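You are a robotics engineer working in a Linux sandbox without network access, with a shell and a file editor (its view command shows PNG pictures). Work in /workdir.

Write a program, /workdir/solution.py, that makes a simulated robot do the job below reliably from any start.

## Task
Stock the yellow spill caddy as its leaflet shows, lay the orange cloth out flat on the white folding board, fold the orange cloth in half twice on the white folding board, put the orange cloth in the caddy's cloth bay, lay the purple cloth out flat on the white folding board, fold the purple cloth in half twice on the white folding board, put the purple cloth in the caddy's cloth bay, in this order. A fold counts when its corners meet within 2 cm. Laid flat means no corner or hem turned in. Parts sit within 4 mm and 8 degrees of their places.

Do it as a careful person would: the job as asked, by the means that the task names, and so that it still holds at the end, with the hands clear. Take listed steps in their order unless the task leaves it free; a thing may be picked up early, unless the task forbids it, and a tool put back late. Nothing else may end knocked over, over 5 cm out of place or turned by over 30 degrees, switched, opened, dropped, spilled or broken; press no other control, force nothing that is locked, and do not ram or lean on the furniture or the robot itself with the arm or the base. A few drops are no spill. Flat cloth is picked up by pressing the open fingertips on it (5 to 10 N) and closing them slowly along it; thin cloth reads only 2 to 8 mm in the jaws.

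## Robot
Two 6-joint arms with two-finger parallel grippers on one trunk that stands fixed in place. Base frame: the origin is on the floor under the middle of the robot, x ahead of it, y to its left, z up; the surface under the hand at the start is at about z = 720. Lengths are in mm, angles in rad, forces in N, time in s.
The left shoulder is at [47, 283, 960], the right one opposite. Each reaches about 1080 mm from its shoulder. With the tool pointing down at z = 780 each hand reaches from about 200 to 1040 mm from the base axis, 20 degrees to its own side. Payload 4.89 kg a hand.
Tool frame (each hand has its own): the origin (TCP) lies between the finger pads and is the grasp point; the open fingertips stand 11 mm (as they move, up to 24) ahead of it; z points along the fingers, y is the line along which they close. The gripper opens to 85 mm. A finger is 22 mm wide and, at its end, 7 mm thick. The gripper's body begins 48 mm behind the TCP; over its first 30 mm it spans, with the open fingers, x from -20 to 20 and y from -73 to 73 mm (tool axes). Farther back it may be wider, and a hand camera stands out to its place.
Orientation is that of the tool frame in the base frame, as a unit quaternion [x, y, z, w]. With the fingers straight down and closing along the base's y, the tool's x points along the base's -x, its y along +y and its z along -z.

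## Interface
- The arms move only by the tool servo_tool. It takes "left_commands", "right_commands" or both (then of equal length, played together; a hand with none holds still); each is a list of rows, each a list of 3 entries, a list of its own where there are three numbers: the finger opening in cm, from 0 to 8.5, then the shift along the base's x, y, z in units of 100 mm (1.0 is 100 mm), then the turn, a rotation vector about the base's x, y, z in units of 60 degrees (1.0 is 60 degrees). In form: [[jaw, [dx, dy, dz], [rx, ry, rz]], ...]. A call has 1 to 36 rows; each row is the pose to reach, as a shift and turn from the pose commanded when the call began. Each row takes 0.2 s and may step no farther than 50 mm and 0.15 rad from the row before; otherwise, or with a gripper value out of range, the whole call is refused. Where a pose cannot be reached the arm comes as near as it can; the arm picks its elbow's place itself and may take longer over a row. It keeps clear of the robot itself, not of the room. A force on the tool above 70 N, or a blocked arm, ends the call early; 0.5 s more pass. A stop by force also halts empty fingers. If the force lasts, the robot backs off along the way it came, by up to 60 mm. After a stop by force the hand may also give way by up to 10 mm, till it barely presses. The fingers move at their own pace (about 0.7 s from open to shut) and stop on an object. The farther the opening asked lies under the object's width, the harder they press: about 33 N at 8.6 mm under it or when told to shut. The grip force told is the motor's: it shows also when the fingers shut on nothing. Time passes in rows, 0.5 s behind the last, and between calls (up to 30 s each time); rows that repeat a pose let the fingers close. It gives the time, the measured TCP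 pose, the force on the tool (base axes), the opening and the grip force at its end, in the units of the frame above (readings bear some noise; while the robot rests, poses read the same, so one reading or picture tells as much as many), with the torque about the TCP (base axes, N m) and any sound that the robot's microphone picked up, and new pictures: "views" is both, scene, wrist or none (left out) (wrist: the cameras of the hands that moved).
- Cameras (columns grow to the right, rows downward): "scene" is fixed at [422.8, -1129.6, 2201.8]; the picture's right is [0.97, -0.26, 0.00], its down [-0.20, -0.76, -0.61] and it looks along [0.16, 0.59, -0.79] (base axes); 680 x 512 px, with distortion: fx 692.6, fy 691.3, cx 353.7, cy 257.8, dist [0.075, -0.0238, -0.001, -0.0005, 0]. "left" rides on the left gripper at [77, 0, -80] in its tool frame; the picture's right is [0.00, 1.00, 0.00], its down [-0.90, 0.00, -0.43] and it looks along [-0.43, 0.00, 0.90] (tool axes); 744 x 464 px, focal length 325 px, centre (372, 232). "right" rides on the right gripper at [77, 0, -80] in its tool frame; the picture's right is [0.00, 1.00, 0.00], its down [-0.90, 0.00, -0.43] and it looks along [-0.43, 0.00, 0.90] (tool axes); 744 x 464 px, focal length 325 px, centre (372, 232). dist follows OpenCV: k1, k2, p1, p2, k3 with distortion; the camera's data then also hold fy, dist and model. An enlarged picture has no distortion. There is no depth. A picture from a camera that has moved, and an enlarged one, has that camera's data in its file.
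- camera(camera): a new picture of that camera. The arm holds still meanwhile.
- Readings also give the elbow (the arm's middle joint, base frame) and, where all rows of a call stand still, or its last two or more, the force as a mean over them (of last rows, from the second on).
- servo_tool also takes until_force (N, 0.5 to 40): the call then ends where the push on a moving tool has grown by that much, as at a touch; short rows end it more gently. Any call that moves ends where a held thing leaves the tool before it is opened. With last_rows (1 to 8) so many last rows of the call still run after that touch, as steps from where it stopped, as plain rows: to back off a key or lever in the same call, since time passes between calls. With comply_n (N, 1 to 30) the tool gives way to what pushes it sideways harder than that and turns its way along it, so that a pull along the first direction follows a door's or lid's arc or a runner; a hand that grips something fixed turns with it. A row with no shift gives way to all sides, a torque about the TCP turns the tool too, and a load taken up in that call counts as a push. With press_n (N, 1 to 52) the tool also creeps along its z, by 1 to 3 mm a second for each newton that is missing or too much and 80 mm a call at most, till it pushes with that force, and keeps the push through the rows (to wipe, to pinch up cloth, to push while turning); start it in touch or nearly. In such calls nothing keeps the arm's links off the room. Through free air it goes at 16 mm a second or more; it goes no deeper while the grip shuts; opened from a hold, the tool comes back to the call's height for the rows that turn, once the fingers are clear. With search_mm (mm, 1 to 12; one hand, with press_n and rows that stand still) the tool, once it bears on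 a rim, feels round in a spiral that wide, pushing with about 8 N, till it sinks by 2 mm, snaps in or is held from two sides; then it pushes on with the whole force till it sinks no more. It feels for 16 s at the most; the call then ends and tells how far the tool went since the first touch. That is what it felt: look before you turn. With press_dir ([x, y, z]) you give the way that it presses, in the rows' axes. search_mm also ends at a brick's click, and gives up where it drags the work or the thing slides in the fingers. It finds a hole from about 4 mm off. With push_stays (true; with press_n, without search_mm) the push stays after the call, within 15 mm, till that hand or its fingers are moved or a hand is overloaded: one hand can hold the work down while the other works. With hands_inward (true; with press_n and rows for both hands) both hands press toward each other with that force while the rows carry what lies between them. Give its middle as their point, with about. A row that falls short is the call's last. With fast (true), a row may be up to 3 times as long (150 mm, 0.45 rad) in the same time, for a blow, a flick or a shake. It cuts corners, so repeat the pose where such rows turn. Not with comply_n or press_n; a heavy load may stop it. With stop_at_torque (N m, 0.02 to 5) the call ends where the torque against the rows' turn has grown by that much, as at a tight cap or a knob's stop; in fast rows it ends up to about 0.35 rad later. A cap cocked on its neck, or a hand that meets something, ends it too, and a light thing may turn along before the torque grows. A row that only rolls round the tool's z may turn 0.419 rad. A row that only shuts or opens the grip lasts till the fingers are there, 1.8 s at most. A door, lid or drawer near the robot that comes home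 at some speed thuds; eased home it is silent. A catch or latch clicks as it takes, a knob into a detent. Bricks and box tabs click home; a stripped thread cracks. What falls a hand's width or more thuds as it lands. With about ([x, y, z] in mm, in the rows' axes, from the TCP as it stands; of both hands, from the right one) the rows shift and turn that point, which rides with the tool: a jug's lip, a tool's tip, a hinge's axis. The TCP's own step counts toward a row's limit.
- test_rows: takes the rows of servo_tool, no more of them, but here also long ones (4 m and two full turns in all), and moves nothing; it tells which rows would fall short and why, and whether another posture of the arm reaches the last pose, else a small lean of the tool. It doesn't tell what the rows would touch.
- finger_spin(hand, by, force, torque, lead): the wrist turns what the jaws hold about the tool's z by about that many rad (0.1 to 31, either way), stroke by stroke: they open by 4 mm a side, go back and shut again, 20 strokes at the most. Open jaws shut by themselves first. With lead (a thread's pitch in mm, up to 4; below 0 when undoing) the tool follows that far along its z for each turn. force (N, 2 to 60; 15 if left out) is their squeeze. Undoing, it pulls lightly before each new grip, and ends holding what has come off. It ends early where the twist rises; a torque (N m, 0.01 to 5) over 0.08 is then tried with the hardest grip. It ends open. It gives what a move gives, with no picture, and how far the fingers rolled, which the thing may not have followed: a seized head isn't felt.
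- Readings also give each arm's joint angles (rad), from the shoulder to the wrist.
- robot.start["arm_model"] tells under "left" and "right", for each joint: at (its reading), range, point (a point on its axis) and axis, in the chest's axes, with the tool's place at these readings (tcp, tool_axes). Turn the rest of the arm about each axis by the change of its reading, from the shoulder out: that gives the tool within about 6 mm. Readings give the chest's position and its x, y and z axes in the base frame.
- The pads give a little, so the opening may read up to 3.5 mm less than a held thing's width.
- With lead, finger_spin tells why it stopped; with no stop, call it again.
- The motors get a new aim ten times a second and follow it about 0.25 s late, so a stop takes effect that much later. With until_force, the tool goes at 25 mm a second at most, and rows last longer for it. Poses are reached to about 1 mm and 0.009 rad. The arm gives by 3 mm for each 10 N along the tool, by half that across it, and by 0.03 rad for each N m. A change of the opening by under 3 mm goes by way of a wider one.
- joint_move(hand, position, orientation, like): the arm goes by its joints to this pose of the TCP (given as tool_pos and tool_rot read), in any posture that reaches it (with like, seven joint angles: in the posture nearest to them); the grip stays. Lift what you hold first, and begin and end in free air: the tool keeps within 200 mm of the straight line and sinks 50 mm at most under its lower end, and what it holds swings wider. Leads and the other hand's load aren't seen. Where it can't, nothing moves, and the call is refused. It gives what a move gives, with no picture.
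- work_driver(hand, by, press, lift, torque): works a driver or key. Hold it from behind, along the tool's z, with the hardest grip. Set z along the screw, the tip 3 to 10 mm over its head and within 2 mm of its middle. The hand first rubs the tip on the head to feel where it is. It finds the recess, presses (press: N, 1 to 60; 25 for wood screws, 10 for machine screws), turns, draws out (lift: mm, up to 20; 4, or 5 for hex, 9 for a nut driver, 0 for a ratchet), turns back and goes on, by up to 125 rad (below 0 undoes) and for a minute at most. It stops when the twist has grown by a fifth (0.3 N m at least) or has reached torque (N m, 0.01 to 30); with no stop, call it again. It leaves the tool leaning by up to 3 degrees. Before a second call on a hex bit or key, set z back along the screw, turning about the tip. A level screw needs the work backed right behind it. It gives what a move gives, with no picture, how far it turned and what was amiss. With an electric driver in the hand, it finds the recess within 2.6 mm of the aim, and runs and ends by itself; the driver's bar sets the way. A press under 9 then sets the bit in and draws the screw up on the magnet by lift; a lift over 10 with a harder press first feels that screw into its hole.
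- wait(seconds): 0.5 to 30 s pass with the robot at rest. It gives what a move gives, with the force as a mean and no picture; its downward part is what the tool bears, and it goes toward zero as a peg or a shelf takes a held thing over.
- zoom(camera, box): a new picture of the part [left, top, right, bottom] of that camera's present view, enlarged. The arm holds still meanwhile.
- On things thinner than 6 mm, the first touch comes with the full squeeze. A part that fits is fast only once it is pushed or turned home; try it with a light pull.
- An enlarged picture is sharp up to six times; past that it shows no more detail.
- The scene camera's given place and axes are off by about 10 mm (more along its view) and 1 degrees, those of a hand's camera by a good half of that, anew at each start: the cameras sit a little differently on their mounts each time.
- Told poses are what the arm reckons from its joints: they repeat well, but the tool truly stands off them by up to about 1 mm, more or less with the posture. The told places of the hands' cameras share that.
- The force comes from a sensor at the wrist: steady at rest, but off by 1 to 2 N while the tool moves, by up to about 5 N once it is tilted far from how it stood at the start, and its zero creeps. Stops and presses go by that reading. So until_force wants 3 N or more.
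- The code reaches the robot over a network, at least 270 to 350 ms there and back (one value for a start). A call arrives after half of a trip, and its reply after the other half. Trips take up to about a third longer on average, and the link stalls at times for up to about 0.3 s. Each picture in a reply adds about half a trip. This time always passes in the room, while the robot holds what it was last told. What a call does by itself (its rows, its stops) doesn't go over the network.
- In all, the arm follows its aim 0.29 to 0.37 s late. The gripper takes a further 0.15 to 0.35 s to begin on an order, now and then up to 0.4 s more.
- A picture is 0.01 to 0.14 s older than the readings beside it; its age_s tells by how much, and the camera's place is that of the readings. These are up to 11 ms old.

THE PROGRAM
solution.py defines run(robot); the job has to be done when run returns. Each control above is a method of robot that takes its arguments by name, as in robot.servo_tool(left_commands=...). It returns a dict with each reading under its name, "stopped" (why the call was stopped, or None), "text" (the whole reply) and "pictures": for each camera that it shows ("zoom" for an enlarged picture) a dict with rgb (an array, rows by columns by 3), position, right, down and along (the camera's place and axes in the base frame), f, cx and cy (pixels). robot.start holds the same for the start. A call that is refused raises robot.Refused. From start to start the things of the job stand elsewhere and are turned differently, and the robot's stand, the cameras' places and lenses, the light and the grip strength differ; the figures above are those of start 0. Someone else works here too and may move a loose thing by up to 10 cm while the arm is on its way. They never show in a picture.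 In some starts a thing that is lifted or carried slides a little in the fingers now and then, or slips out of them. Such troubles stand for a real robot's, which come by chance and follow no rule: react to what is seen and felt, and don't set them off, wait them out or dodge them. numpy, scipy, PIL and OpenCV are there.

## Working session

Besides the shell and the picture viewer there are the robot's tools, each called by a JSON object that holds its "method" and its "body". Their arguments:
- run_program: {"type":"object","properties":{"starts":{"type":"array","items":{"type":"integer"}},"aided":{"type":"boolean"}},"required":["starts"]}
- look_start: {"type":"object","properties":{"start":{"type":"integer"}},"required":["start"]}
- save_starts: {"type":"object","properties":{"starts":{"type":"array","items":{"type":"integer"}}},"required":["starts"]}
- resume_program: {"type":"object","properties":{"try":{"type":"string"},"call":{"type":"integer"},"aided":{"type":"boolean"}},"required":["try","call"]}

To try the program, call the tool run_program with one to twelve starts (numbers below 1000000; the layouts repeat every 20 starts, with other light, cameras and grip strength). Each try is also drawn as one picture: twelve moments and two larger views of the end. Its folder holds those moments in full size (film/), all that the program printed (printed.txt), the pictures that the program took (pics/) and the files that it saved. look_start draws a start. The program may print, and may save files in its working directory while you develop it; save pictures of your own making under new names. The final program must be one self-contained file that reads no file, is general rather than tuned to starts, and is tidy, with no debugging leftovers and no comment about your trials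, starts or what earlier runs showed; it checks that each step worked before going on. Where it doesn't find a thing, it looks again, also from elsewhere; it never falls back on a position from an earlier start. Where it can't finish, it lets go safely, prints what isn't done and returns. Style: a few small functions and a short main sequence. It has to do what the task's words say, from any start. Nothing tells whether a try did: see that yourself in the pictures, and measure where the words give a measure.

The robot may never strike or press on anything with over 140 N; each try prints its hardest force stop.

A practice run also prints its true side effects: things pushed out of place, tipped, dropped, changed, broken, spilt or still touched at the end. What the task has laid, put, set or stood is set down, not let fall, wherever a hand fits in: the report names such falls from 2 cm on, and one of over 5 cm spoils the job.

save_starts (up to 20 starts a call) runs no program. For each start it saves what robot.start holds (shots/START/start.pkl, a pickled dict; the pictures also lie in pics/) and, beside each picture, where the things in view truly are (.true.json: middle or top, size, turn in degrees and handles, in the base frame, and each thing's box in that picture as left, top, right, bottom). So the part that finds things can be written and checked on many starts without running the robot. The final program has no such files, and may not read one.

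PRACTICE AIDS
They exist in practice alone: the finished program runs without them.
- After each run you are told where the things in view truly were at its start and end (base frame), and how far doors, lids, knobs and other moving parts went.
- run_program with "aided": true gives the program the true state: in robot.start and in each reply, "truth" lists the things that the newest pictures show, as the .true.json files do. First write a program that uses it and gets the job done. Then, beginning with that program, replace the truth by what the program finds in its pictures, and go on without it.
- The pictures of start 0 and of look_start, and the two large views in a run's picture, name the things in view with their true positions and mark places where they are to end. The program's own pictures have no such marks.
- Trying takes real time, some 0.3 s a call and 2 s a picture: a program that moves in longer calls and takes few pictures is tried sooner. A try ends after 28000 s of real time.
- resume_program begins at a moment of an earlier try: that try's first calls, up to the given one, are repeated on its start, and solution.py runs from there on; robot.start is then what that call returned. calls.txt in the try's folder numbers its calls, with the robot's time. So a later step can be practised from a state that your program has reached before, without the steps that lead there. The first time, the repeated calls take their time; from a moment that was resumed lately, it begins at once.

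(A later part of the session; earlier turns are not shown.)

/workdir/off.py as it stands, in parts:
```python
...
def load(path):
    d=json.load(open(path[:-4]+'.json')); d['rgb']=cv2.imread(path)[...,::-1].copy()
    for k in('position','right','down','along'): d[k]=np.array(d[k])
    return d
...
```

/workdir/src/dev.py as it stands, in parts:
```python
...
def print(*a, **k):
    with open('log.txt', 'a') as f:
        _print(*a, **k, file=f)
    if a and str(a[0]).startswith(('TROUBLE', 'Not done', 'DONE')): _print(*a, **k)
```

```bash
cd /workdir && cat lib1.py off.py mont.py last.sh
```

```text
import numpy as np, cv2, time
from scipy.spatial.transform import Rotation as Rot
DOWN = Rot.from_quat([0, 1, 0, 0])
HANDS=('left','right')
def ori(yaw=0, tilt=0, tilt_dir=0):
    a = np.radians(tilt_dir)
    ax = np.array([np.sin(a), -np.cos(a), 0])
    return Rot.from_rotvec(ax*np.radians(tilt)) * Rot.from_euler('z', yaw, degrees=True) * DOWN
def tip_len(jaw): return float(np.interp(jaw,[0,10,25,40,60,72,85],[23.7,24,23.7,22.3,18.5,15.2,10.7]))
def ceil(x): return max(1,int(np.ceil(x-1e-9)))
class Arms:
    def __init__(s, robot):
        s.r = robot; s.note(robot.start)
        s.jaw = {h: min(85,robot.start[h+'_grip_width']) for h in HANDS}
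        for h in HANDS:
            if robot.start[h+'_finger_force']>8: s.jaw[h]=0
    def note(s,r):
        s.last=r
        s.pos = {h: np.array(r[h+'_tool_pos']) for h in HANDS}
        s.rot = {h: Rot.from_quat(r[h+'_tool_rot']) for h in HANDS}
        if 'reach' in r['text'] or 'clear' in r['text']: print('  !',[l for l in r['text'].split('\n') if 'reach' in l or 'clear' in l])
        return r
    def play(s, paths, **kw):
        """paths: hand -> list of (p,R,jaw)"""
        n=len(next(iter(paths.values())))
        for a in range(0,n,36):
            cmd={h+'_commands':[[j/10,((p-s.pos[h])/100).tolist(),((R*s.rot[h].inv()).as_rotvec()/np.radians(60)).tolist()] for p,R,j in P[a:a+36]] for h,P in paths.items()}
            r=s.note(s.r.servo_tool(**cmd,**kw))
            for h,P in paths.items(): s.jaw[h]=P[a:a+36][-1][2]
            if r['stopped']:
                if 'until_force' not in kw: print('  stopped',r['stopped'])
                break
        return r
    def go(s, step=45, turn=0.14, hold=0, **kw):
        """each hand: (p,R,jaw) or list of those (same count)"""
        goals = {h: kw.pop(h) for h in HANDS if h in kw}
        goals = {h: g if isinstance(g,list) else [g] for h,g in goals.items()}
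        cur={h:(s.pos[h],s.rot[h],s.jaw[h]) for h in goals}; paths={h:[] for h in goals}
        for k in range(len(next(iter(goals.values())))):
            G={}; n=1
            for h in goals:
                p,R,j=goals[h][k]; p0,R0,j0=cur[h]
                G[h]=(p0 if p is None else np.array(p,float),R0 if R is None else R,j0 if j is None else j)
                n=max(n,ceil(np.linalg.norm(G[h][0]-p0)/step),ceil((G[h][1]*R0.inv()).magnitude()/turn))
            for h in goals:
                p,R,j=G[h]; p0,R0,j0=cur[h]; w=(R*R0.inv()).as_rotvec()
                paths[h]+=[(p0+(p-p0)*i/n,Rot.from_rotvec(w*i/n)*R0,j) for i in range(1,n+1)]
            cur=G
        for h in goals: paths[h]+=[cur[h]]*hold
        return s.play(paths,**kw)
    def jaws(s, hands, to, rate=4, pre=0, post=0, **kw):
        n=max(ceil(abs(to-s.jaw[h])/rate) for h in hands)
        return s.play({h:[(s.pos[h],s.rot[h],s.jaw[h])]*pre+[(s.pos[h],s.rot[h],s.jaw[h]+(to-s.jaw[h])*min(i,n)/n) for i in range(1,n+1+post)] for h in hands},**kw)
    def show(s,tag=''):
        r=s.last
        print(tag,'t=%.1f'%r['time'],*['%s p=%s F=%s w=%.1f g=%.0f;'%(h[0],r[h+'_tool_pos'],r[h+'_force'],r[h+'_grip_width'],r[h+'_finger_force']) for h in HANDS], r['stopped'] or '')
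    def cloth(s,name,cam='scene',box=None):
        r=s.r.camera(camera=cam) if box is None else s.r.zoom(camera=cam,box=box)
        for t in r.get('truth',[]):
            if t['name'].startswith(name):
                print('   ',{k:(np.array(v).astype(int).tolist() if isinstance(v,list) else v) for k,v in t.items() if k not in('box','name','corners')}); return t
def tcp(tip,R,jaw):
    return np.array(tip,float)-R.apply([0,0,tip_len(jaw)])
BASE={'left':np.array([60,420.]),'right':np.array([60,-420.])}
def ang(v): return np.degrees(np.arctan2(v[1],v[0]))
def unit(v): v=np.array(v,float); return v/np.linalg.norm(v)
def dirv(a): return np.array([np.cos(np.radians(a)),np.sin(np.radians(a))])
def wrap(a,m=360): return (a+m/2)%m-m/2
def pinch(A, spots, jaw=34, force=7, z=724, rate=4, views=None):
    """spots: hand -> (xy, R)"""
    A.go(**{h:[(tcp([*g,800],R,jaw),R,jaw),(tcp([*g,z+3],R,jaw),R,jaw)] for h,(g,R) in spots.items()},step=35)
    A.jaws(list(spots),0,rate=rate,pre=6,post=3,press_n=force,**({'views':views} if views else {})); A.show('pinch')
def overview(A,name,h='left',p=(770,60,1000),other=None):
    A.go(**{h:(p,ori(0,-15),85)},**(other or {}))
    return A.cloth(name,h)
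BOX=[230,90,480,310]
def low_tcp(tip,R,jaw):
    """TCP that puts the middle of the fingertips over tip[:2] and their lowest edge at tip[2]"""
    p=tcp(tip,R,jaw); M=R.as_matrix()
    return p+[0,0,abs(M[2,0])*9+abs(M[2,1])*(jaw/2+5)]
def pinch2(A, spots, jaw=24, force=7, z=724, n=3, views=None):
    A.go(**{h:[(low_tcp([*g,780],R,jaw),R,jaw),(low_tcp([*g,z+1],R,jaw),R,jaw)] for h,(g,R) in spots.items()},step=35)
    A.jaws(list(spots),jaw,pre=2,press_n=force,**({'views':views} if views else {})); A.show('press')
    A.jaws(list(spots),0,rate=jaw/n+.01,post=1,press_n=force,**({'views':views} if views else {})); A.show('pinch')
def pinch3(A, spots, jaw=26, force=7, z=724, n=4, views=None):
    V={'views':views} if views else {}
    A.go(**{h:[(low_tcp([*g,780],R,jaw),R,jaw),(low_tcp([*g,z+1],R,jaw),R,jaw)] for h,(g,R) in spots.items()},step=35)
    A.jaws(list(spots),jaw,pre=2,press_n=force,**V); A.show('press')
    A.play({h:[(A.pos[h]+[0,0,0.05*(i%2)],A.rot[h],jaw*(1-min(i,n)/n)) for i in range(1,n+4)] for h in spots},**V); A.show('pinch')
def edge_grasp(A, spots, jaw=32, force=7, z=724, n=4, film=None):
    """spots: hand -> (xy of inner finger's face, outward dir, R)"""
    A.go(**{h:[(low_tcp([*(g+o*jaw/2),780],R,jaw),R,jaw),(low_tcp([*(g+o*jaw/2),z+1],R,jaw),R,jaw)] for h,(g,o,R) in spots.items()},step=35)
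    A.jaws(list(spots),jaw,pre=2,press_n=force); A.show('press')
    if film:
        for i in range(1,n+1):
            A.play({h:[(A.pos[h]+[*(-o*jaw/2/n),0],A.rot[h],jaw*(1-i/n))]*2 for h,(g,o,R) in spots.items()}); A.show('pinch')
            A.r.zoom(camera=film,box=[272,240,472,400])
    else:
        A.play({h:[(A.pos[h]+[*(-o*jaw/2*min(i,n)/n),0],A.rot[h],jaw*(1-min(i,n)/n)) for i in range(1,n+3)] for h,(g,o,R) in spots.items()}); A.show('pinch')
def pinch4(A, spots, jaw=40, force=7, z=724, n=3, views=None):
    V={'views':views} if views else {}
    A.go(**{h:[(low_tcp([*g,780],R,jaw),R,jaw),(low_tcp([*g,z+1],R,jaw),R,jaw)] for h,(g,R) in spots.items()},step=35)
    A.jaws(list(spots),jaw,pre=2,press_n=force); A.show('press')
    dz=tip_len(0)-tip_len(jaw)
    A.play({h:[(A.pos[h]+[0,0,tip_len(jaw*(1-i/n))-tip_len(jaw)],A.rot[h],jaw*(1-i/n)) for i in range(1,n+1)]+[(A.pos[h]+[0,0,dz],A.rot[h],0)]*2 for h in spots},**V); A.show('pinch')
    A.go(**{h:(A.pos[h]+[0,0,15],None,None) for h in spots}); A.show('up')
def pinch5(A, spots, jaw=40, force=7, z=724, n=3, views=None, again=True):
    V={'views':views} if views else {}
    A.go(**{h:[(low_tcp([*g,780],R,jaw),R,jaw),(low_tcp([*g,z+1],R,jaw),R,jaw)] for h,(g,R) in spots.items()},step=35)
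    A.jaws(list(spots),jaw,pre=2,press_n=force); A.show('press')
    dz=tip_len(0)-tip_len(jaw)
    A.play({h:[(A.pos[h]+[0,0,tip_len(jaw*(1-i/n))-tip_len(jaw)],A.rot[h],jaw*(1-i/n)) for i in range(1,n+1)] for h in spots},**V); A.show('pinch')
    weak=[h for h in spots if A.last[h+'_finger_force']<25]
    if again and weak:
        A.play({h:[(A.pos[h],A.rot[h],A.last[h+'_grip_width']+2),(A.pos[h],A.rot[h],0)] for h in weak}); A.show('again')
    A.go(**{h:(A.pos[h]+[0,0,15],None,None) for h in spots}); A.show('up')
def spread(t):
    c=np.array(t['own_corners']); D=np.linalg.norm(c[:,None]-c[None],axis=2); print('    pair dists',np.round(D[np.triu_indices(4,1)]))
def stretch(h,p,R):
    z=R.apply([0,0,1]); W=np.array(p)-242*z; v=W[:2]-BASE[h]; s=1 if h=='right' else -1
    a=np.arctan2(v[1],v[0])-s*np.arcsin(134/np.linalg.norm(v))
    r=np.array([np.cos(a),np.sin(a),0]); n=np.array([-r[1],r[0],0])
    a2=unit(np.cross(z,n)); a2*=np.sign(a2@r)
    w=W-100*a2
    return np.hypot((w[:2]-BASE[h])@r[:2],w[2]-960)
def lean(h,tips,yaw,direction,least=0):
    for t in range(least,50,2):
        R=ori(yaw,t,direction)
        if all(stretch(h,tcp(p,R,0),R)<805 for p in tips): return R,t
    raise Exception('no reach')
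def pinch6(A, spots, jaw=30, force=7, z=724, n=3, views=None, drift=0):
    V={'views':views} if views else {}
    A.go(**{h:[(low_tcp([*g,780],R,jaw),R,jaw),(low_tcp([*g,z+1],R,jaw),R,jaw)] for h,(g,R) in spots.items()},step=35)
    A.jaws(list(spots),jaw,pre=2,press_n=force,**V); A.show('press')
    mid=np.mean([g for g,R in spots.values()],axis=0)
    D={h:unit(mid-g)*drift if drift else np.zeros(2) for h,(g,R) in spots.items()}
    A.play({h:[(A.pos[h]+[*(D[h]*min(1,i/n)),tip_len(jaw*max(0,1-i/n))-tip_len(jaw)],A.rot[h],jaw*max(0,1-i/n)) for i in range(1,n+2)] for h in spots},**V); A.show('pinch')
    weak=[h for h in spots if A.last[h+'_finger_force']<25]
    if weak:
        A.play({h:[(A.pos[h],A.rot[h],A.last[h+'_grip_width']+2),(A.pos[h],A.rot[h],0)] for h in weak}); A.show('again')
    A.go(**{h:(A.pos[h]+[0,0,15],None,None) for h in spots}); A.show('up')
    assert all(A.last[h+'_grip_width']>0.5 for h in spots)
def taut(A,limit=0.9,most=12):
    for i in range(most):
        e=unit(A.pos['left']-A.pos['right'])
        f=(np.array(A.last['right_force'])-A.last['left_force'])@e/2
        print('   sep %.1f tension %.1f'%(np.linalg.norm(A.pos['left']-A.pos['right']),f))
        if f>limit: break
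        A.go(left=(A.pos['left']+e*2.5,None,None),right=(A.pos['right']-e*2.5,None,None),hold=2)
    return np.linalg.norm(A.pos['left']-A.pos['right'])/2
def tq(A,h,tag):
    r=A.last; R=A.rot[h]; F=R.inv().apply(r[h+'_force']); T=R.inv().apply(r[h+'_torque'])
    print('   ',tag,'t=%.1f z=%.1f'%(r['time'],A.pos[h][2]),'Ft',F.round(1),'Tt',(T*1000).round(0),'w=%.1f g=%.0f'%(r[h+'_grip_width'],r[h+'_finger_force']),'tilt',np.degrees(R.apply([0,1,0])[2]).round(2))
def pinch7(A, spots, jaw=36, force=7, z=724, n=5, views=None, drift=0, check=True):
    V={'views':views} if views else {}
    A.go(**{h:[(low_tcp([*g,780],R,jaw),R,jaw),(low_tcp([*g,z+3],R,jaw),R,jaw)] for h,(g,R) in spots.items()},step=35)
    A.jaws(list(spots),jaw,pre=3,press_n=force,**V); A.show('press')
    mid=np.mean([g for g,R in spots.values()],axis=0)
    D={h:unit(mid-g)*drift if drift else np.zeros(2) for h,(g,R) in spots.items()}
    A.play({h:[(A.pos[h]+[*(D[h]*min(1,i/n)),0],A.rot[h],jaw*max(0,1-i/n)) for i in range(1,n+2)] for h in spots},press_n=force,**V); A.show('pinch')
    A.go(**{h:(A.pos[h]+[0,0,15],None,None) for h in spots},hold=1); A.show('up')
    if check: assert all(A.last[h+'_grip_width']>0.5 for h in spots)
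def test(A,**goals):
    """goals: hand -> list of (p,R)"""
    cmd={h+'_commands':[[4,((np.array(p)-A.pos[h])/100).tolist(),((R*A.rot[h].inv()).as_rotvec()/np.radians(60)).tolist()] for p,R in G] for h,G in goals.items()}
    return A.r.test_rows(**cmd)['text'].replace('\n',' ')[:200]
def corners(A,name='orange',cam='left',box=None):
    r=A.r.camera(camera=cam) if box is None else A.r.zoom(camera=cam,box=box)
    for t in r.get('truth',[]):
        if t['name'].startswith(name):
            c=np.array(t['own_corners']); print('    corners',c.astype(int).tolist(),'open',t['lies_open'],'top',t['top_z']); return c
def grab(A, spots, jaw, force=7, z=726, n=5):
    """spots: hand -> (xy, R, drift xy)"""
    A.go(**{h:[(low_tcp([*g,780],R,jaw),R,jaw),(low_tcp([*g,z+3],R,jaw),R,jaw)] for h,(g,R,d) in spots.items()},step=35)
    A.jaws(list(spots),jaw,pre=3,press_n=force); A.show('press')
    A.play({h:[(A.pos[h]+[*(np.array(d)*min(1,i/n)),0],A.rot[h],jaw*max(0,1-i/n)+0.0) for i in range(1,n+2)] for h,(g,R,d) in spots.items()},press_n=force); A.show('pinch')
ZB=[272,200,472,360]
def fold(A, g, R, d, s0, s1, jaw=40, force=7, z=724, H=150, name='orange', views=None):
    V={'views':views} if views else {}
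    grab(A,{h:(g[h],R[h],[0,0]) for h in g},jaw=jaw,force=force,z=z)
    corners(A,name,box=ZB)
    P={h:A.pos[h]-[0,0,2] for h in g}; d=np.array([*d,0.])
    def both(pts,**kw): return A.go(**{h:[(P[h]+d*s+[0,0,z],None,None) for s,z in pts] for h in g},**kw)
    both([(0,H),(s0,H)],step=28,hold=3,**V); A.show('hang'); corners(A,name,box=ZB)
    both([(s0+25,H-25),(s0+125,45),(s1-30,14),(s1,7)],step=20,**V); A.show('laid'); corners(A,name,box=ZB)
    A.go(**{h:[(None,None,30)]*3+[(A.pos[h]+d*25+[0,0,8],None,None),(A.pos[h]+d*35+[0,0,70],None,None)] for h in g},step=20)
def grab(A, spots, jaw, force=7, z=726, n=7):
    """spots: hand -> (xy, R, drift xy)"""
    A.go(**{h:[(low_tcp([*g,780],R,jaw),R,jaw),(low_tcp([*g,z+3],R,jaw),R,jaw)] for h,(g,R,d) in spots.items()},step=35)
    A.jaws(list(spots),jaw,pre=3,press_n=force); A.show('press')
    A.play({h:[(A.pos[h]+[*(np.array(d)*min(1,i/n)),0]+R.apply([0.15*(i%2),0,0]),A.rot[h],jaw*max(0,1-i/n)+0.0) for i in range(1,n+4)] for h,(g,R,d) in spots.items()},press_n=force); A.show('pinch')
    A.go(**{h:(A.pos[h]+[0,0,5],None,0) for h in spots},hold=2); A.show('unload')
    weak=[h for h in spots if A.last[h+'_finger_force']<22]
    if weak:
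        A.play({h:[(A.pos[h],A.rot[h],A.last[h+'_grip_width']+3.2),(A.pos[h],A.rot[h],0)] for h in weak}); A.show('again')
    assert all(A.last[h+'_grip_width']>0.5 for h in spots)
def fold(A, g, R, d, s0, s1, jaw=40, force=7, z=724, H=150, name='orange', views=None):
    V={'views':views} if views else {}
    grab(A,{h:(g[h],R[h],[0,0]) for h in g},jaw=jaw,force=force,z=z)
    corners(A,name,box=ZB)
    P={h:A.pos[h]-[0,0,4] for h in g}; d=np.array([*d,0.])
    def both(pts,**kw):
        r=A.go(**{h:[(P[h]+d*s+[0,0,z],None,None) for s,z in pts] for h in g},**kw); assert not r['stopped']
    both([(0,20),(0,H),(s0,H)],step=28,hold=3,**V); A.show('hang'); corners(A,name,box=ZB)
    both([(s0+25,H-25),(s0+125,45),(s1-30,14),(s1,7)],step=20,**V); A.show('laid'); corners(A,name,box=ZB)
    A.go(**{h:[(None,None,30)]*3+[(A.pos[h]+d*25+[0,0,8],None,None),(A.pos[h]+d*35+[0,0,70],None,None)] for h in g},step=20)
SG={'left':1,'right':-1}
def rz(a): return Rot.from_euler('z',a,degrees=True)
def unpinch(A,hands,jaw=42,out=None,force=3,views=None):
    V={'views':views} if views else {}
    A.jaws(hands,0,pre=2,press_n=force); A.show('press')
    out=out or {h:np.zeros(2) for h in hands}
    A.play({h:[(A.pos[h]+[*(out[h]*min(1,i/6)),0]+A.rot[h].apply([0.15*(i%2),0,0]),A.rot[h],jaw*min(1,i/6)) for i in range(1,9)] for h in hands},press_n=force,**V); A.show('spread')
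    A.go(**{h:(A.pos[h]+[0,0,60],None,None) for h in hands},step=25)
def foldB(A,C,head,edge_mid,lean=0,k=21,jaw=38,force=8,z=724,lying=None,name='orange',views=None):
    """C: hand->corner xy; head: heading for the lay; edge_mid: where the lying edge should land"""
    V={'views':views} if views else {}
    e=unit(C['left']-C['right']); n=np.array([e[1],-e[0]]); a0=ang(n)
    g={h:C[h]+k*n-SG[h]*k*e for h in HANDS}
    R={h:ori(a0-SG[h]*45,lean,a0-SG[h]*45) for h in HANDS}
    A.go(**{h:([*(g[h]+SG[h]*30*e),860],R[h],jaw) for h in HANDS})
    grab(A,{h:(g[h],R[h],-SG[h]*e*jaw*0.35) for h in HANDS},jaw=jaw,force=force,z=z)
    corners(A,name,box=ZB)
    z0={h:A.pos[h][2]-2 for h in HANDS}
    A.go(**{h:(A.pos[h]+[0,0,25],None,None) for h in HANDS},hold=1)
    tips={h:A.pos[h]+A.rot[h].apply([0,0,24]) for h in HANDS}
    w=np.linalg.norm((tips['left']-tips['right'])[:2])/2+3
    m0=(tips['left']+tips['right'])[:2]/2
    def pose(h,m,a,zz):
        Rn=rz(a-a0)*R[h]; p=tcp([*(m+SG[h]*w*dirv(a+90)),0],Rn,0); p[2]=z0[h]+zz
        return (p,Rn,None)
    def both(pts,**kw):
        r=A.go(**{h:[pose(h,*p) for p in pts] for h in HANDS},**kw); assert not r['stopped'] and 'out of reach' not in r['text']
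    N=dirv(head); M=np.array(edge_mid,float)
    both([(m0+30*n,a0,100),(m0+90*n,a0,290),(M-64*N,head,290)],step=30,hold=3); A.show('hang'); corners(A,name,box=ZB)
    both([(M+s*N,head,zz) for s,zz in [(-44,255),(36,185),(116,130),(96,100),(46,65)]],step=18,**V); A.show('half')
    c=corners(A,name,box=ZB)
    lo=c[np.argsort(c[:,2])[:2],:2]
    if lying=='left': a=head; mid=lo.mean(0)-dirv(a+90)*(w+k+7)
    else:
        lo=lo[np.argsort(-lo@dirv(head+90))]; mid=lo.mean(0); a=ang(lo[0]-lo[1])-90
    T=mid+dirv(a)*(k-2)
    both([(T+dirv(a)*8,a,20),(T,a,4)],step=15,**V); A.show('laid'); corners(A,name,box=ZB)
    unpinch(A,HANDS,jaw=jaw+4,out={h:SG[h]*dirv(a+90)*8 for h in HANDS},views=views)
    return mid,a
def fold2(A,ga,gb,head,M,lean=15,jaw=56,force=10,z=727,H=160,name='orange',views=None,s0=-105,s1=110):
    """ga: left spot, gb: right spot; head: lay direction; M: board point"""
    V={'views':views} if views else {}
    g={'left':ga,'right':gb}; e=unit(ga-gb); a0=ang(e)-90
    R={h:ori(a0-SG[h]*90,lean,a0-SG[h]*90) for h in HANDS}
    A.go(**{h:([*(g[h]+SG[h]*40*e),860],R[h],jaw) for h in HANDS})
    grab(A,{h:(g[h],R[h],[0,0]) for h in g},jaw=jaw,force=force,z=z)
    corners(A,name,box=ZB); corners(A,name,'right',box=ZB)
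    z0={h:A.pos[h][2]-2 for h in HANDS}
    tips={h:A.pos[h]+A.rot[h].apply([0,0,24]) for h in HANDS}
    w=np.linalg.norm((tips['left']-tips['right'])[:2])/2; m0=(tips['left']+tips['right'])[:2]/2
    def pose(h,m,a,zz):
        Rn=rz(a-a0)*R[h]; p=tcp([*(m+SG[h]*w*dirv(a+90)),0],Rn,0); p[2]=z0[h]+zz
        return (p,Rn,None)
    def both(pts,**kw):
        r=A.go(**{h:[pose(h,*p) for p in pts] for h in HANDS},**kw); assert not r['stopped'] and 'out of reach' not in r['text']
    N=dirv(head); M=np.array(M,float); hd=a0+wrap(head-a0,180)
    both([(m0,a0,20),(m0,a0,H),(M+s0*N,hd,H)],step=28,hold=3,**V); A.show('hang'); corners(A,name,box=ZB)
    both([(M+s*N,hd,zz) for s,zz in [(s0+25,H-25),(s0+125,45),(s1-30,14),(s1,7)]],step=20,**V); A.show('laid'); corners(A,name,box=ZB)
    d=np.array([*N,0])
    A.go(**{h:[(None,None,30)]*3+[(A.pos[h]+d*25+[0,0,8],None,None),(A.pos[h]+d*35+[0,0,70],None,None)] for h in g},step=20)
import json,glob,cv2,numpy as np,os,sys
def load(path):
    d=json.load(open(path[:-4]+'.json')); d['rgb']=cv2.imread(path)[...,::-1].copy()
    for k in('position','right','down','along'): d[k]=np.array(d[k])
    return d
def truth(path):
    try: d=json.load(open(path[:-4]+'.true.json'))
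    except Exception: return None
    return d['things'] if isinstance(d,dict) else d
def src(*names):
    g={}
    exec('\n'.join(open(f).read() for f in sorted(glob.glob('/workdir/src/[a-y]_*.py'))),g)
    return g
def save(name,rgb):
    cv2.imwrite('/workdir/tmp/'+name,np.clip(rgb[...,::-1]*255,0,255).astype(np.uint8) if rgb.dtype!=np.uint8 else rgb[...,::-1])
def grid(ims,cols):
    h=max(i.shape[0] for i in ims); w=max(i.shape[1] for i in ims)
    out=[]
    for i in ims:
        if i.dtype!=np.uint8: i=np.clip(i*255,0,255).astype(np.uint8)
        if i.ndim==2: i=np.dstack([i]*3)
        c=np.zeros((h+2,w+2,3),np.uint8); c[:i.shape[0],:i.shape[1]]=i; out.append(c)
    while len(out)%cols: out.append(np.zeros_like(out[0]))
    return np.vstack([np.hstack(out[i:i+cols]) for i in range(0,len(out),cols)])
def calib(G,d,h='right',first=0):
    F=[f for f in sorted(glob.glob(f'{d}/pics/*_{h}.png')) if '000_' not in f][first:first+5]
    V=[G['View'](load(f)) for f in F]; c,k=G['find_board'](V[0]); m=G['fit_mount'](V,c+0.93*(k-c))
    w=np.median(G['Plan'](V[0],c,120,723,4).rgb.reshape(-1,3),axis=0)
    return lambda f: G['View'](load(f),m,0.8/w)
import sys,cv2,numpy as np,os
def mont(files,out,cols=3,w=620):
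    if os.path.exists(out): os.remove(out)
    ims=[]
    for f in files:
        im=cv2.imread(f); h=int(w*464/744)
        s=min(w/im.shape[1],h/im.shape[0]); im=cv2.resize(im,None,fx=s,fy=s,interpolation=cv2.INTER_AREA)
        c=np.zeros((h,w,3),np.uint8); c[:im.shape[0],:im.shape[1]]=im[:h,:w]
        cv2.putText(c,os.path.basename(f)[:-4],(3,14),0,0.5,(0,255,255),1); ims.append(c)
    while len(ims)%cols: ims.append(np.zeros_like(ims[0]))
    cv2.imwrite(out,np.vstack([np.hstack(ims[i:i+cols]) for i in range(0,len(ims),cols)]))
if __name__=='__main__':
    mont(sys.argv[3:],'/workdir/tmp/m.png',int(sys.argv[1]),int(sys.argv[2]))
#!/bin/bash
# usage: last.sh [cols] [width]
d=$(ls -d /workdir/runs/* | tail -1); echo $d; cat $d/printed.txt | cut -c1-330
python3 /workdir/mont.py ${1:-3} ${2:-520} $(ls $d/pics/*.png | grep -v 000_)
```

View /workdir/start0/pics/000_scene.png

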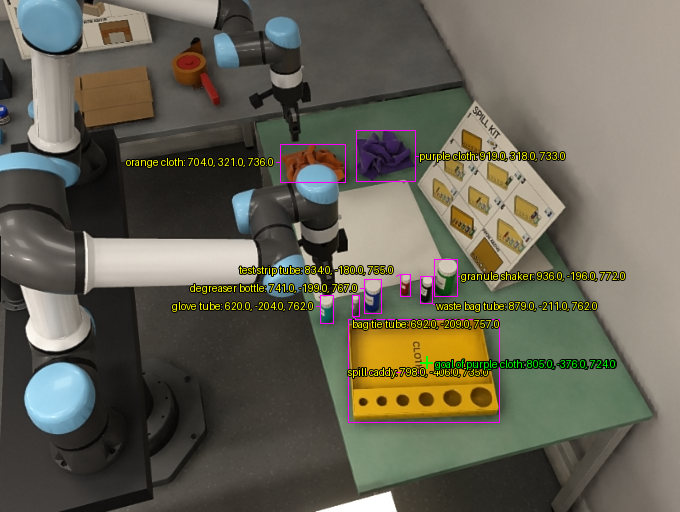

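View /workdir/start0/pics/000_left.png

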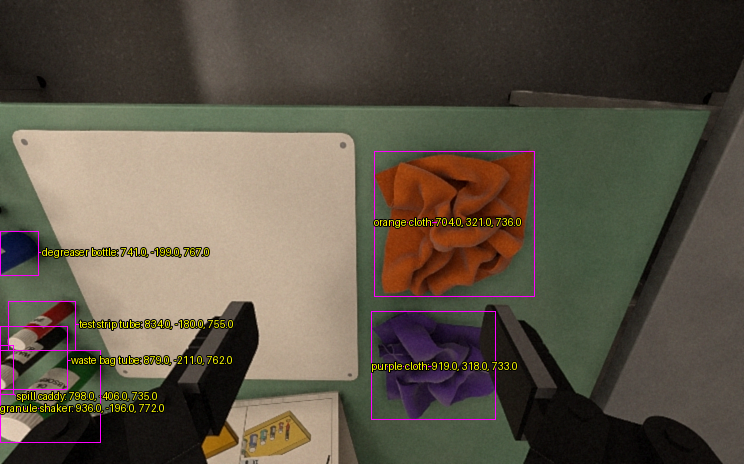

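```bash
cd /workdir && ls runs | head -50 && ls runs/006_start0 runs/008_start0 runs/034_start0 && cat runs/034_start0/printed.txt | cut -c1-250 && python3 -c "
import json
for s in (0,5,11):
    d=json.load(open(f'shots/{s}/pics/'+sorted(f for f in __import__('os').listdir(f'shots/{s}/pics') if 'scene.true' in f)[0]))
    T=d['things'] if isinstance(d,dict) else d
    for t in T:
        if 'cloth' in t['name'] or 'board' in t['name'] or 'leaf' in t['name'] or 'caddy' in t['name']: print(s,t)
"
```

```text
002_start1
003_start0
004_start0
005_start0
006_start0
007_start0
008_start0
009_start0
010_start0
011_start0
012_start0
013_start0
014_start0
015_start0
016_start0
017_start0
018_start0
019_start0
020_start0
021_start0
022_start0
023_start0
024_start0
025_start0
026_start0
027_start0
028_start0
029_start0
030_start0
031_start0
032_start0
033_start0
034_start0
035_start0
035_start3
035_start7
036_start7
037_start1
037_start2
037_start4
037_start7
038_start1
038_start10
038_start11
038_start12
038_start13
038_start14
038_start5
038_start6
038_start8
runs/006_start0:
calls.txt
film
film.png
pics
printed.txt
solution.py

runs/008_start0:
calls.txt
film
film.png
pics
printed.txt
solution.py

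runs/034_start0:
calls.txt
film
film.png
pics
printed.txt
solution.py
press t=176.3 l p=[699.6, 300.2, 999.7] F=[0.2, -0.1, -0.2] w=84.8 g=0; r p=[735.6, -0.3, 741.4] F=[-0.9, 0.2, 11.1] w=73.2 g=4; 
pinch t=180.3 l p=[699.6, 300.2, 999.7] F=[-0.2, 0.0, -0.2] w=84.8 g=0; r p=[765.9, -0.0, 750.7] F=[-2.2, 0.3, 9.4] w=9.2 g=33; 
unload t=181.9 l p=[699.8, 300.2, 999.5] F=[0.0, -0.2, 0.1] w=84.8 g=0; r p=[766.0, -0.4, 751.2] F=[0.0, 0.1, 2.9] w=9.2 g=32; 
    corners [[738, 50, 724], [743, 41, 737], [723, 50, 730], [728, 40, 730]] open 0.18 top 763.0
hang t=185.7 l p=[699.8, 300.2, 999.5] F=[0.4, -0.2, -0.5] w=84.8 g=0; r p=[775.4, -0.5, 950.0] F=[-0.1, 0.0, -0.4] w=8.9 g=30; 
    corners [[743, 42, 910], [751, 38, 928], [728, 41, 914], [734, 34, 916]] open 0.13 top 956.0
over t=191.4 l p=[699.8, 300.2, 999.5] F=[-0.1, -0.3, 0.0] w=84.8 g=0; r p=[940.5, -404.8, 825.6] F=[0.2, -0.4, 0.1] w=8.4 g=30; 
    corners [[917, -357, 785], [924, -362, 803], [903, -354, 789], [907, -363, 791]] open 0.14 top 831.0
down t=194.6 l p=[699.7, 300.2, 999.6] F=[-0.3, -0.3, -0.1] w=84.8 g=0; r p=[889.1, -393.5, 758.5] F=[0.4, -0.2, 5.6] w=8.9 g=31; 
    corners [[872, -347, 725], [871, -352, 733], [854, -346, 725], [858, -355, 725]] open 0.19 top 766.0
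press t=196.7 l p=[699.7, 300.2, 999.6] F=[0.0, -0.5, 0.1] w=84.8 g=0; r p=[889.3, -394.1, 758.5] F=[0.7, 0.0, 4.7] w=8.9 g=31; 
spread t=199.9 l p=[699.9, 300.2, 999.5] F=[0.1, -0.4, -0.2] w=84.8 g=0; r p=[853.7, -386.1, 746.4] F=[0.7, -0.2, 0.9] w=72.1 g=0; 
    corners [[870, -340, 725], [866, -346, 730], [854, -346, 725], [858, -345, 725]] open 0.19 top 763.0
    {'centre': [893, -394, 736], 'top_z': 765.0, 'own_corners': [[870, -340, 725], [867, -346, 730], [854, -346, 725], [858, -345, 725]], 'lies_open': 0.2}
    pair dists [ 8. 17. 13. 14. 10.  4.]
174.4422686100006
0 {'name': 'spill caddy', 'centre': [798.0, -406.0, 735.0], 'size': [244.0, 330.0, 30.0], 'yaw': -102.0, 'tilt': 0, 'foot_top_z': [720.0, 750.0], 'box': [348, 319, 499, 422]}
0 {'name': 'orange cloth', 'centre': [704.0, 321.0, 736.0], 'corners': [[648.0, 230.0, 724.0], [787.0, 245.0, 747.0], [769.0, 388.0, 724.0], [621.0, 398.0, 721.0]], 'top_z': 778.0, 'own_corners': [[745.0, 402.0, 721.0], [621.0, 398.0, 721.0], [648.0, 230.0, 724.0], [787.0, 245.0, 747.0]], 'lies_open': 0.34, 'box': [280, 144, 345, 182]}
0 {'name': 'white folding board', 'top': [785.0, 30.0, 723.0], 'size': [360.0, 360.0], 'yaw': -90.0}
0 {'name': "caddy's cloth bay", 'top': [805.0, -376.0, 724.0], 'size': [172.0, 320.0], 'yaw': -102.0}
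0 {'name': 'purple cloth', 'centre': [919.0, 318.0, 733.0], 'corners': [[864.0, 229.0, 721.0], [1009.0, 255.0, 721.0], [970.0, 419.0, 726.0], [866.0, 414.0, 721.0]], 'top_z': 766.0, 'own_corners': [[958.0, 425.0, 732.0], [866.0, 414.0, 721.0], [864.0, 229.0, 721.0], [1009.0, 255.0, 721.0]], 'lies_open': 0.34, 'box': [356, 130, 415, 181]}
5 {'name': 'spill caddy', 'centre': [812.0, -410.0, 735.0], 'size': [244.0, 330.0, 30.0], 'yaw': -91.0, 'tilt': 0, 'foot_top_z': [720.0, 750.0], 'box': [319, 156, 451, 243]}
5 {'name': 'orange cloth', 'centre': [704.0, 321.0, 736.0], 'corners': [[648.0, 230.0, 724.0], [787.0, 245.0, 747.0], [769.0, 388.0, 724.0], [621.0, 398.0, 721.0]], 'top_z': 778.0, 'own_corners': [[745.0, 402.0, 721.0], [621.0, 398.0, 721.0], [648.0, 230.0, 724.0], [787.0, 245.0, 747.0]], 'lies_open': 0.34, 'box': [277, 372, 358, 461]}
5 {'name': 'white folding board', 'top': [785.0, 30.0, 723.0], 'size': [360.0, 360.0], 'yaw': -90.0}
5 {'name': "caddy's cloth bay", 'top': [813.0, -379.0, 724.0], 'size': [172.0, 320.0], 'yaw': -91.0}
5 {'name': 'purple cloth', 'centre': [919.0, 318.0, 733.0], 'corners': [[864.0, 229.0, 721.0], [1009.0, 255.0, 721.0], [970.0, 419.0, 726.0], [866.0, 414.0, 721.0]], 'top_z': 766.0, 'own_corners': [[958.0, 425.0, 732.0], [866.0, 414.0, 721.0], [864.0, 229.0, 721.0], [1009.0, 255.0, 721.0]], 'lies_open': 0.34, 'box': [188, 352, 277, 428]}
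11 {'name': 'spill caddy', 'centre': [808.0, -377.0, 735.0], 'size': [244.0, 330.0, 30.0], 'yaw': -94.0, 'tilt': 0, 'foot_top_z': [720.0, 750.0], 'box': [304, 332, 526, 476]}
11 {'name': 'orange cloth', 'centre': [704.0, 321.0, 736.0], 'corners': [[648.0, 230.0, 724.0], [787.0, 245.0, 747.0], [769.0, 388.0, 724.0], [621.0, 398.0, 721.0]], 'top_z': 778.0, 'own_corners': [[745.0, 402.0, 721.0], [621.0, 398.0, 721.0], [648.0, 230.0, 724.0], [787.0, 245.0, 747.0]], 'lies_open': 0.34, 'box': [314, 158, 374, 199]}
11 {'name': 'white folding board', 'top': [785.0, 30.0, 723.0], 'size': [360.0, 360.0], 'yaw': -90.0}
11 {'name': "caddy's cloth bay", 'top': [810.0, -346.0, 724.0], 'size': [172.0, 320.0], 'yaw': -94.0}
11 {'name': 'purple cloth', 'centre': [919.0, 318.0, 733.0], 'corners': [[864.0, 229.0, 721.0], [1009.0, 255.0, 721.0], [970.0, 419.0, 726.0], [866.0, 414.0, 721.0]], 'top_z': 766.0, 'own_corners': [[958.0, 425.0, 732.0], [866.0, 414.0, 721.0], [864.0, 229.0, 721.0], [1009.0, 255.0, 721.0]], 'lies_open': 0.34, 'box': [388, 158, 451, 199]}
```

```bash
cd /workdir && for r in 006 008 031 032 033 034; do echo "=== $r"; awk '/^def run/{p=1} p' runs/${r}_start0/solution.py | cut -c1-260; done; cat runs/008_start0/printed.txt | cut -c1-250; python3 mont.py 3 520 $(ls runs/006_start0/pics/*.png runs/008_start0/pics/*.png | grep -v 000_)
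```

```text
=== 006
def run(robot):
    A = Arms(robot)
    t0=time.time()
    c=np.array([648,230.]); d=dirv(30)
    g=c+d*15
    R=ori(30)
    A.go(right=([600,-400,1000],None,None))
    pinch(A,{'left':(g,R)},jaw=28,views='wrist')
    A.go(left=[([g[0]-10,g[1]-30,770],None,None),([740,-110,765],ori(70),None),([740,-115,752],None,None)],step=25); A.show('drag')
    A.go(left=(None,None,40),hold=3)
    A.go(left=([740,-115,850],None,None))
    overview(A,'orange')
    print(time.time()-t0)
=== 008
def run(robot):
    A = Arms(robot)
    t0=time.time()
    w=131
    def both(pts,**kw): return A.go(left=[([x,30+w,z],None,None) for x,z in pts],right=[([x,30-w,z],None,None) for x,z in pts],**kw)
    both([(600,1020)],step=30,hold=3)
    both([(610,960),(680,860),(760,790),(830,760),(880,752)],step=25,views='wrist'); A.show('laid')
    A.jaws(HANDS,34,rate=8,post=2,views='wrist'); A.show('open')
    both([(880,850)],step=25)
    overview(A,'orange',other={'right':([650,-350,1000],ori(0),85)})
    print(time.time()-t0)
=== 031
def run(robot):
    A = Arms(robot)
    t0=time.time()
    FL,NL,NR,FR=np.array([[899, 169], [628, 159], [631, -120], [906, -102]],float)
    mid,a=foldB(A,{'left':NL,'right':NR},-50,np.array([772,45])-dirv(-50)*68)
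    A.go(right=([650,-250,950],ori(45),60))
    t=overview(A,'orange',p=(740,40,960)); spread(t)
    c=np.array(t['own_corners'])[:,:2]; o=(c[2]+c[3])/2; a=ang((c[0]+c[1])/2-o)-90
    foldB(A,{'left':o,'right':o+dirv(a)*133},0,[700,0],lean=18,jaw=40,force=10,z=727,lying='left',views='wrist')
    A.go(right=([650,-350,1000],ori(0),85))
    t=overview(A,'orange',p=(760,0,900)); spread(t)
    print(time.time()-t0)
=== 032
def run(robot):
    A = Arms(robot)
    t0=time.time()
    c=corners(A)[:,:2]; o1,o2=(c[0]+c[1])/2,(c[2]+c[3])/2; a=ang(o1-o2)-90; m=(o1+o2)/2
    fold2(A,m+dirv(a)*18,m+dirv(a)*115,0,[760,0],views='wrist')
    A.go(right=([650,-350,1000],ori(0),85))
    t=overview(A,'orange',p=(760,0,900)); spread(t)
    print(time.time()-t0)
=== 033
def run(robot):
    A = Arms(robot)
    t0=time.time()
    P=dict(A.pos); A.jaw={h:0 for h in HANDS}
    def both(pts,**kw):
        r=A.go(**{h:[([x,P[h][1],749+z],None,None) for x,z in pts] for h in HANDS},**kw); assert not r['stopped'] and 'out of reach' not in r['text']
    both([(525,160),(525,60)],step=28,hold=2); A.show('low'); corners(A,box=ZB)
    both([(600,40)],step=20,views='wrist'); corners(A,box=ZB)
    both([(700,25),(780,12),(800,7)],step=20,views='wrist'); A.show('laid'); corners(A,box=ZB)
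    d=np.array([1,0,0])
    A.go(**{h:[(None,None,30)]*3+[(A.pos[h]+d*25+[0,0,8],None,None),(A.pos[h]+d*35+[0,0,70],None,None)] for h in HANDS},step=20)
    A.go(right=([650,-350,1000],ori(0),85))
    t=overview(A,'orange',p=(740,0,900)); spread(t)
    print(time.time()-t0)
=== 034
def run(robot):
    A = Arms(robot)
    t0=time.time(); h='right'; jaw=72
    A.go(left=([700,300,1000],ori(0),85))
    R=ori(-90); g=np.array([687+12+jaw/2,0])
    A.go(right=([*g,900],R,jaw))
    grab(A,{h:(g,R,[jaw/2-5,0])},jaw=jaw,force=10,z=732,n=9)
    corners(A,cam=h)
    P=A.pos[h]
    A.go(right=[(P+[0,0,20],None,None),(P+[10,0,200],None,None)],step=25,hold=2); A.show('hang'); corners(A,cam=h)
    B=np.array([805,-376]); u=dirv(-12); R=ori(-102)
    A.go(right=[([*(B+138*u),960],R,None),([*(B+138*u),825],R,None)],step=30,hold=1); A.show('over'); corners(A,cam=h)
    A.go(right=[([*(B+110*u),790],R,None),([*(B+92*u),765],R,None),([*(B+86*u),756],R,None)],step=12); A.show('down'); corners(A,cam=h)
    A.jaws([h],0,pre=2,press_n=4); A.show('press')
    A.play({h:[(A.pos[h]+[*(-u*jaw/2*min(1,i/9)),0],A.rot[h],jaw*min(1,i/9)) for i in range(1,12)]},press_n=4); A.show('spread'); corners(A,cam=h)
    A.go(right=(A.pos[h]+[0,0,80],None,None),step=25)
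    A.go(right=([840,-440,930],ori(-102,15,78),85))
    t=A.cloth('orange',h); spread(t)
    print(time.time()-t0)
laid t=62.5 l p=[879.5, 161.2, 751.3] F=[0.0, -1.9, 0.5] w=2.4 g=11; r p=[879.6, -101.4, 752.2] F=[-1.0, 2.0, 0.2] w=0.8 g=33; 
open t=67.7 l p=[879.6, 161.4, 751.5] F=[-0.6, -0.1, -0.5] w=34.0 g=0; r p=[879.5, -101.5, 752.0] F=[-0.8, -0.3, 0.1] w=34.3 g=0; 
    {'centre': [762, 19, 724], 'top_z': 731.0, 'own_corners': [[899, 169, 726], [628, 159, 724], [631, -120, 725], [906, -102, 724]], 'lies_open': 1.0}
47.558732748031616
```

View /workdir/tmp/m.png

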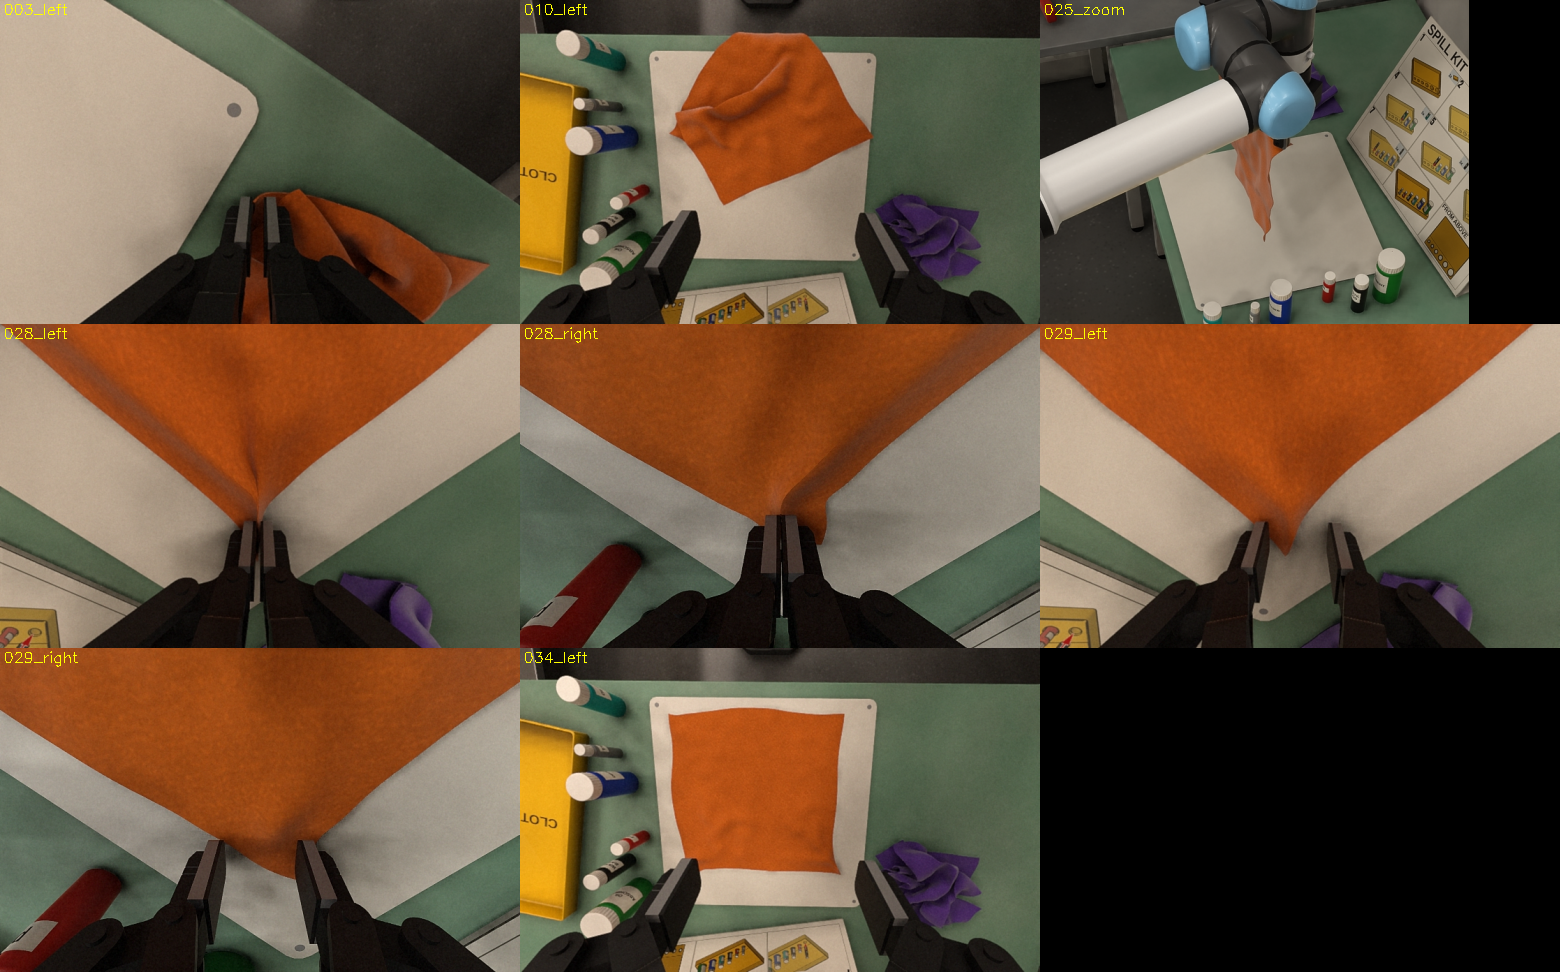

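```bash
cd /workdir && cat runs/032_start0/printed.txt runs/033_start0/printed.txt | cut -c1-200; python3 mont.py 4 400 $(ls runs/032_start0/pics/*.png runs/033_start0/pics/*.png runs/034_start0/pics/*.png | grep -v 000_)
```

```text
    corners [[835, 204, 729], [840, 197, 731], [635, 19, 726], [635, 12, 724]] open 0.52 top 743.0
press t=123.2 l p=[747.3, 96.6, 745.9] F=[-1.7, 0.5, 9.8] w=57.2 g=3; r p=[816.3, 20.8, 746.8] F=[1.4, -0.7, 7.3] w=56.4 g=2; 
pinch t=132.8 l p=[747.2, 96.9, 750.9] F=[0.7, -0.9, 10.4] w=7.6 g=4; r p=[816.3, 20.9, 751.1] F=[-1.7, -0.5, 10.4] w=7.3 g=4; 
unload t=135.1 l p=[746.2, 96.3, 751.0] F=[0.6, -0.3, 3.9] w=7.3 g=3; r p=[816.2, 21.1, 751.3] F=[0.2, 0.2, 3.2] w=3.2 g=31; 
again t=137.5 l p=[746.1, 96.5, 751.3] F=[1.0, -1.1, 3.2] w=4.1 g=32; r p=[816.1, 21.2, 751.3] F=[0.4, 0.2, 3.3] w=3.2 g=32; 
    corners [[818, 183, 727], [823, 176, 727], [656, 35, 726], [661, 32, 724]] open 0.4 top 755.0
    corners [[818, 183, 727], [823, 176, 727], [656, 35, 726], [661, 32, 724]] open 0.4 top 755.0
hang t=142.8 l p=[654.8, 51.6, 907.0] F=[0.4, -1.7, -0.6] w=4.1 g=33; r p=[654.6, -51.5, 907.6] F=[0.1, 1.0, -0.2] w=3.2 g=32; 
    corners [[681, 55, 767], [678, 47, 773], [641, 58, 772], [657, 51, 772]] open 0.11 top 911.0
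laid t=147.7 l p=[869.5, 51.5, 756.6] F=[-0.3, -1.4, 1.5] w=4.1 g=33; r p=[869.8, -52.3, 756.4] F=[-0.7, 1.2, 1.9] w=3.2 g=32; 
    corners [[765, 67, 724], [807, 71, 725], [757, 67, 729], [764, 60, 730]] open 0.23 top 760.0
    {'centre': [832, -1, 730], 'top_z': 751.0, 'own_corners': [[765, 67, 724], [806, 71, 725], [760, 67, 729], [764, 60, 730]], 'lies_open': 0.27}
    pair dists [41.  7.  9. 46. 44.  8.]
184.30366349220276
low t=147.8 l p=[525.0, 51.4, 809.3] F=[0.2, -1.9, -0.3] w=4.1 g=32; r p=[524.5, -52.4, 808.4] F=[0.3, 1.5, 0.2] w=3.2 g=31; 
    corners [[553, 56, 670], [549, 48, 675], [514, 59, 675], [530, 53, 675]] open 0.1 top 812.0
    corners [[580, 60, 655], [587, 52, 665], [559, 61, 662], [569, 58, 664]] open 0.12 top 793.0
laid t=154.6 l p=[800.0, 51.7, 756.7] F=[0.3, -1.4, 1.4] w=4.1 g=32; r p=[799.8, -51.6, 756.4] F=[-1.0, 0.8, 2.4] w=3.2 g=32; 
    corners [[687, 61, 725], [698, 58, 724], [687, 67, 729], [694, 61, 728]] open 0.23 top 760.0
    {'centre': [757, 0, 728], 'top_z': 742.0, 'own_corners': [[683, 60, 725], [694, 57, 724], [683, 65, 730], [690, 60, 729]], 'lies_open': 0.28}
    pair dists [11.  7.  8. 15.  7.  9.]
100.34829926490784
```

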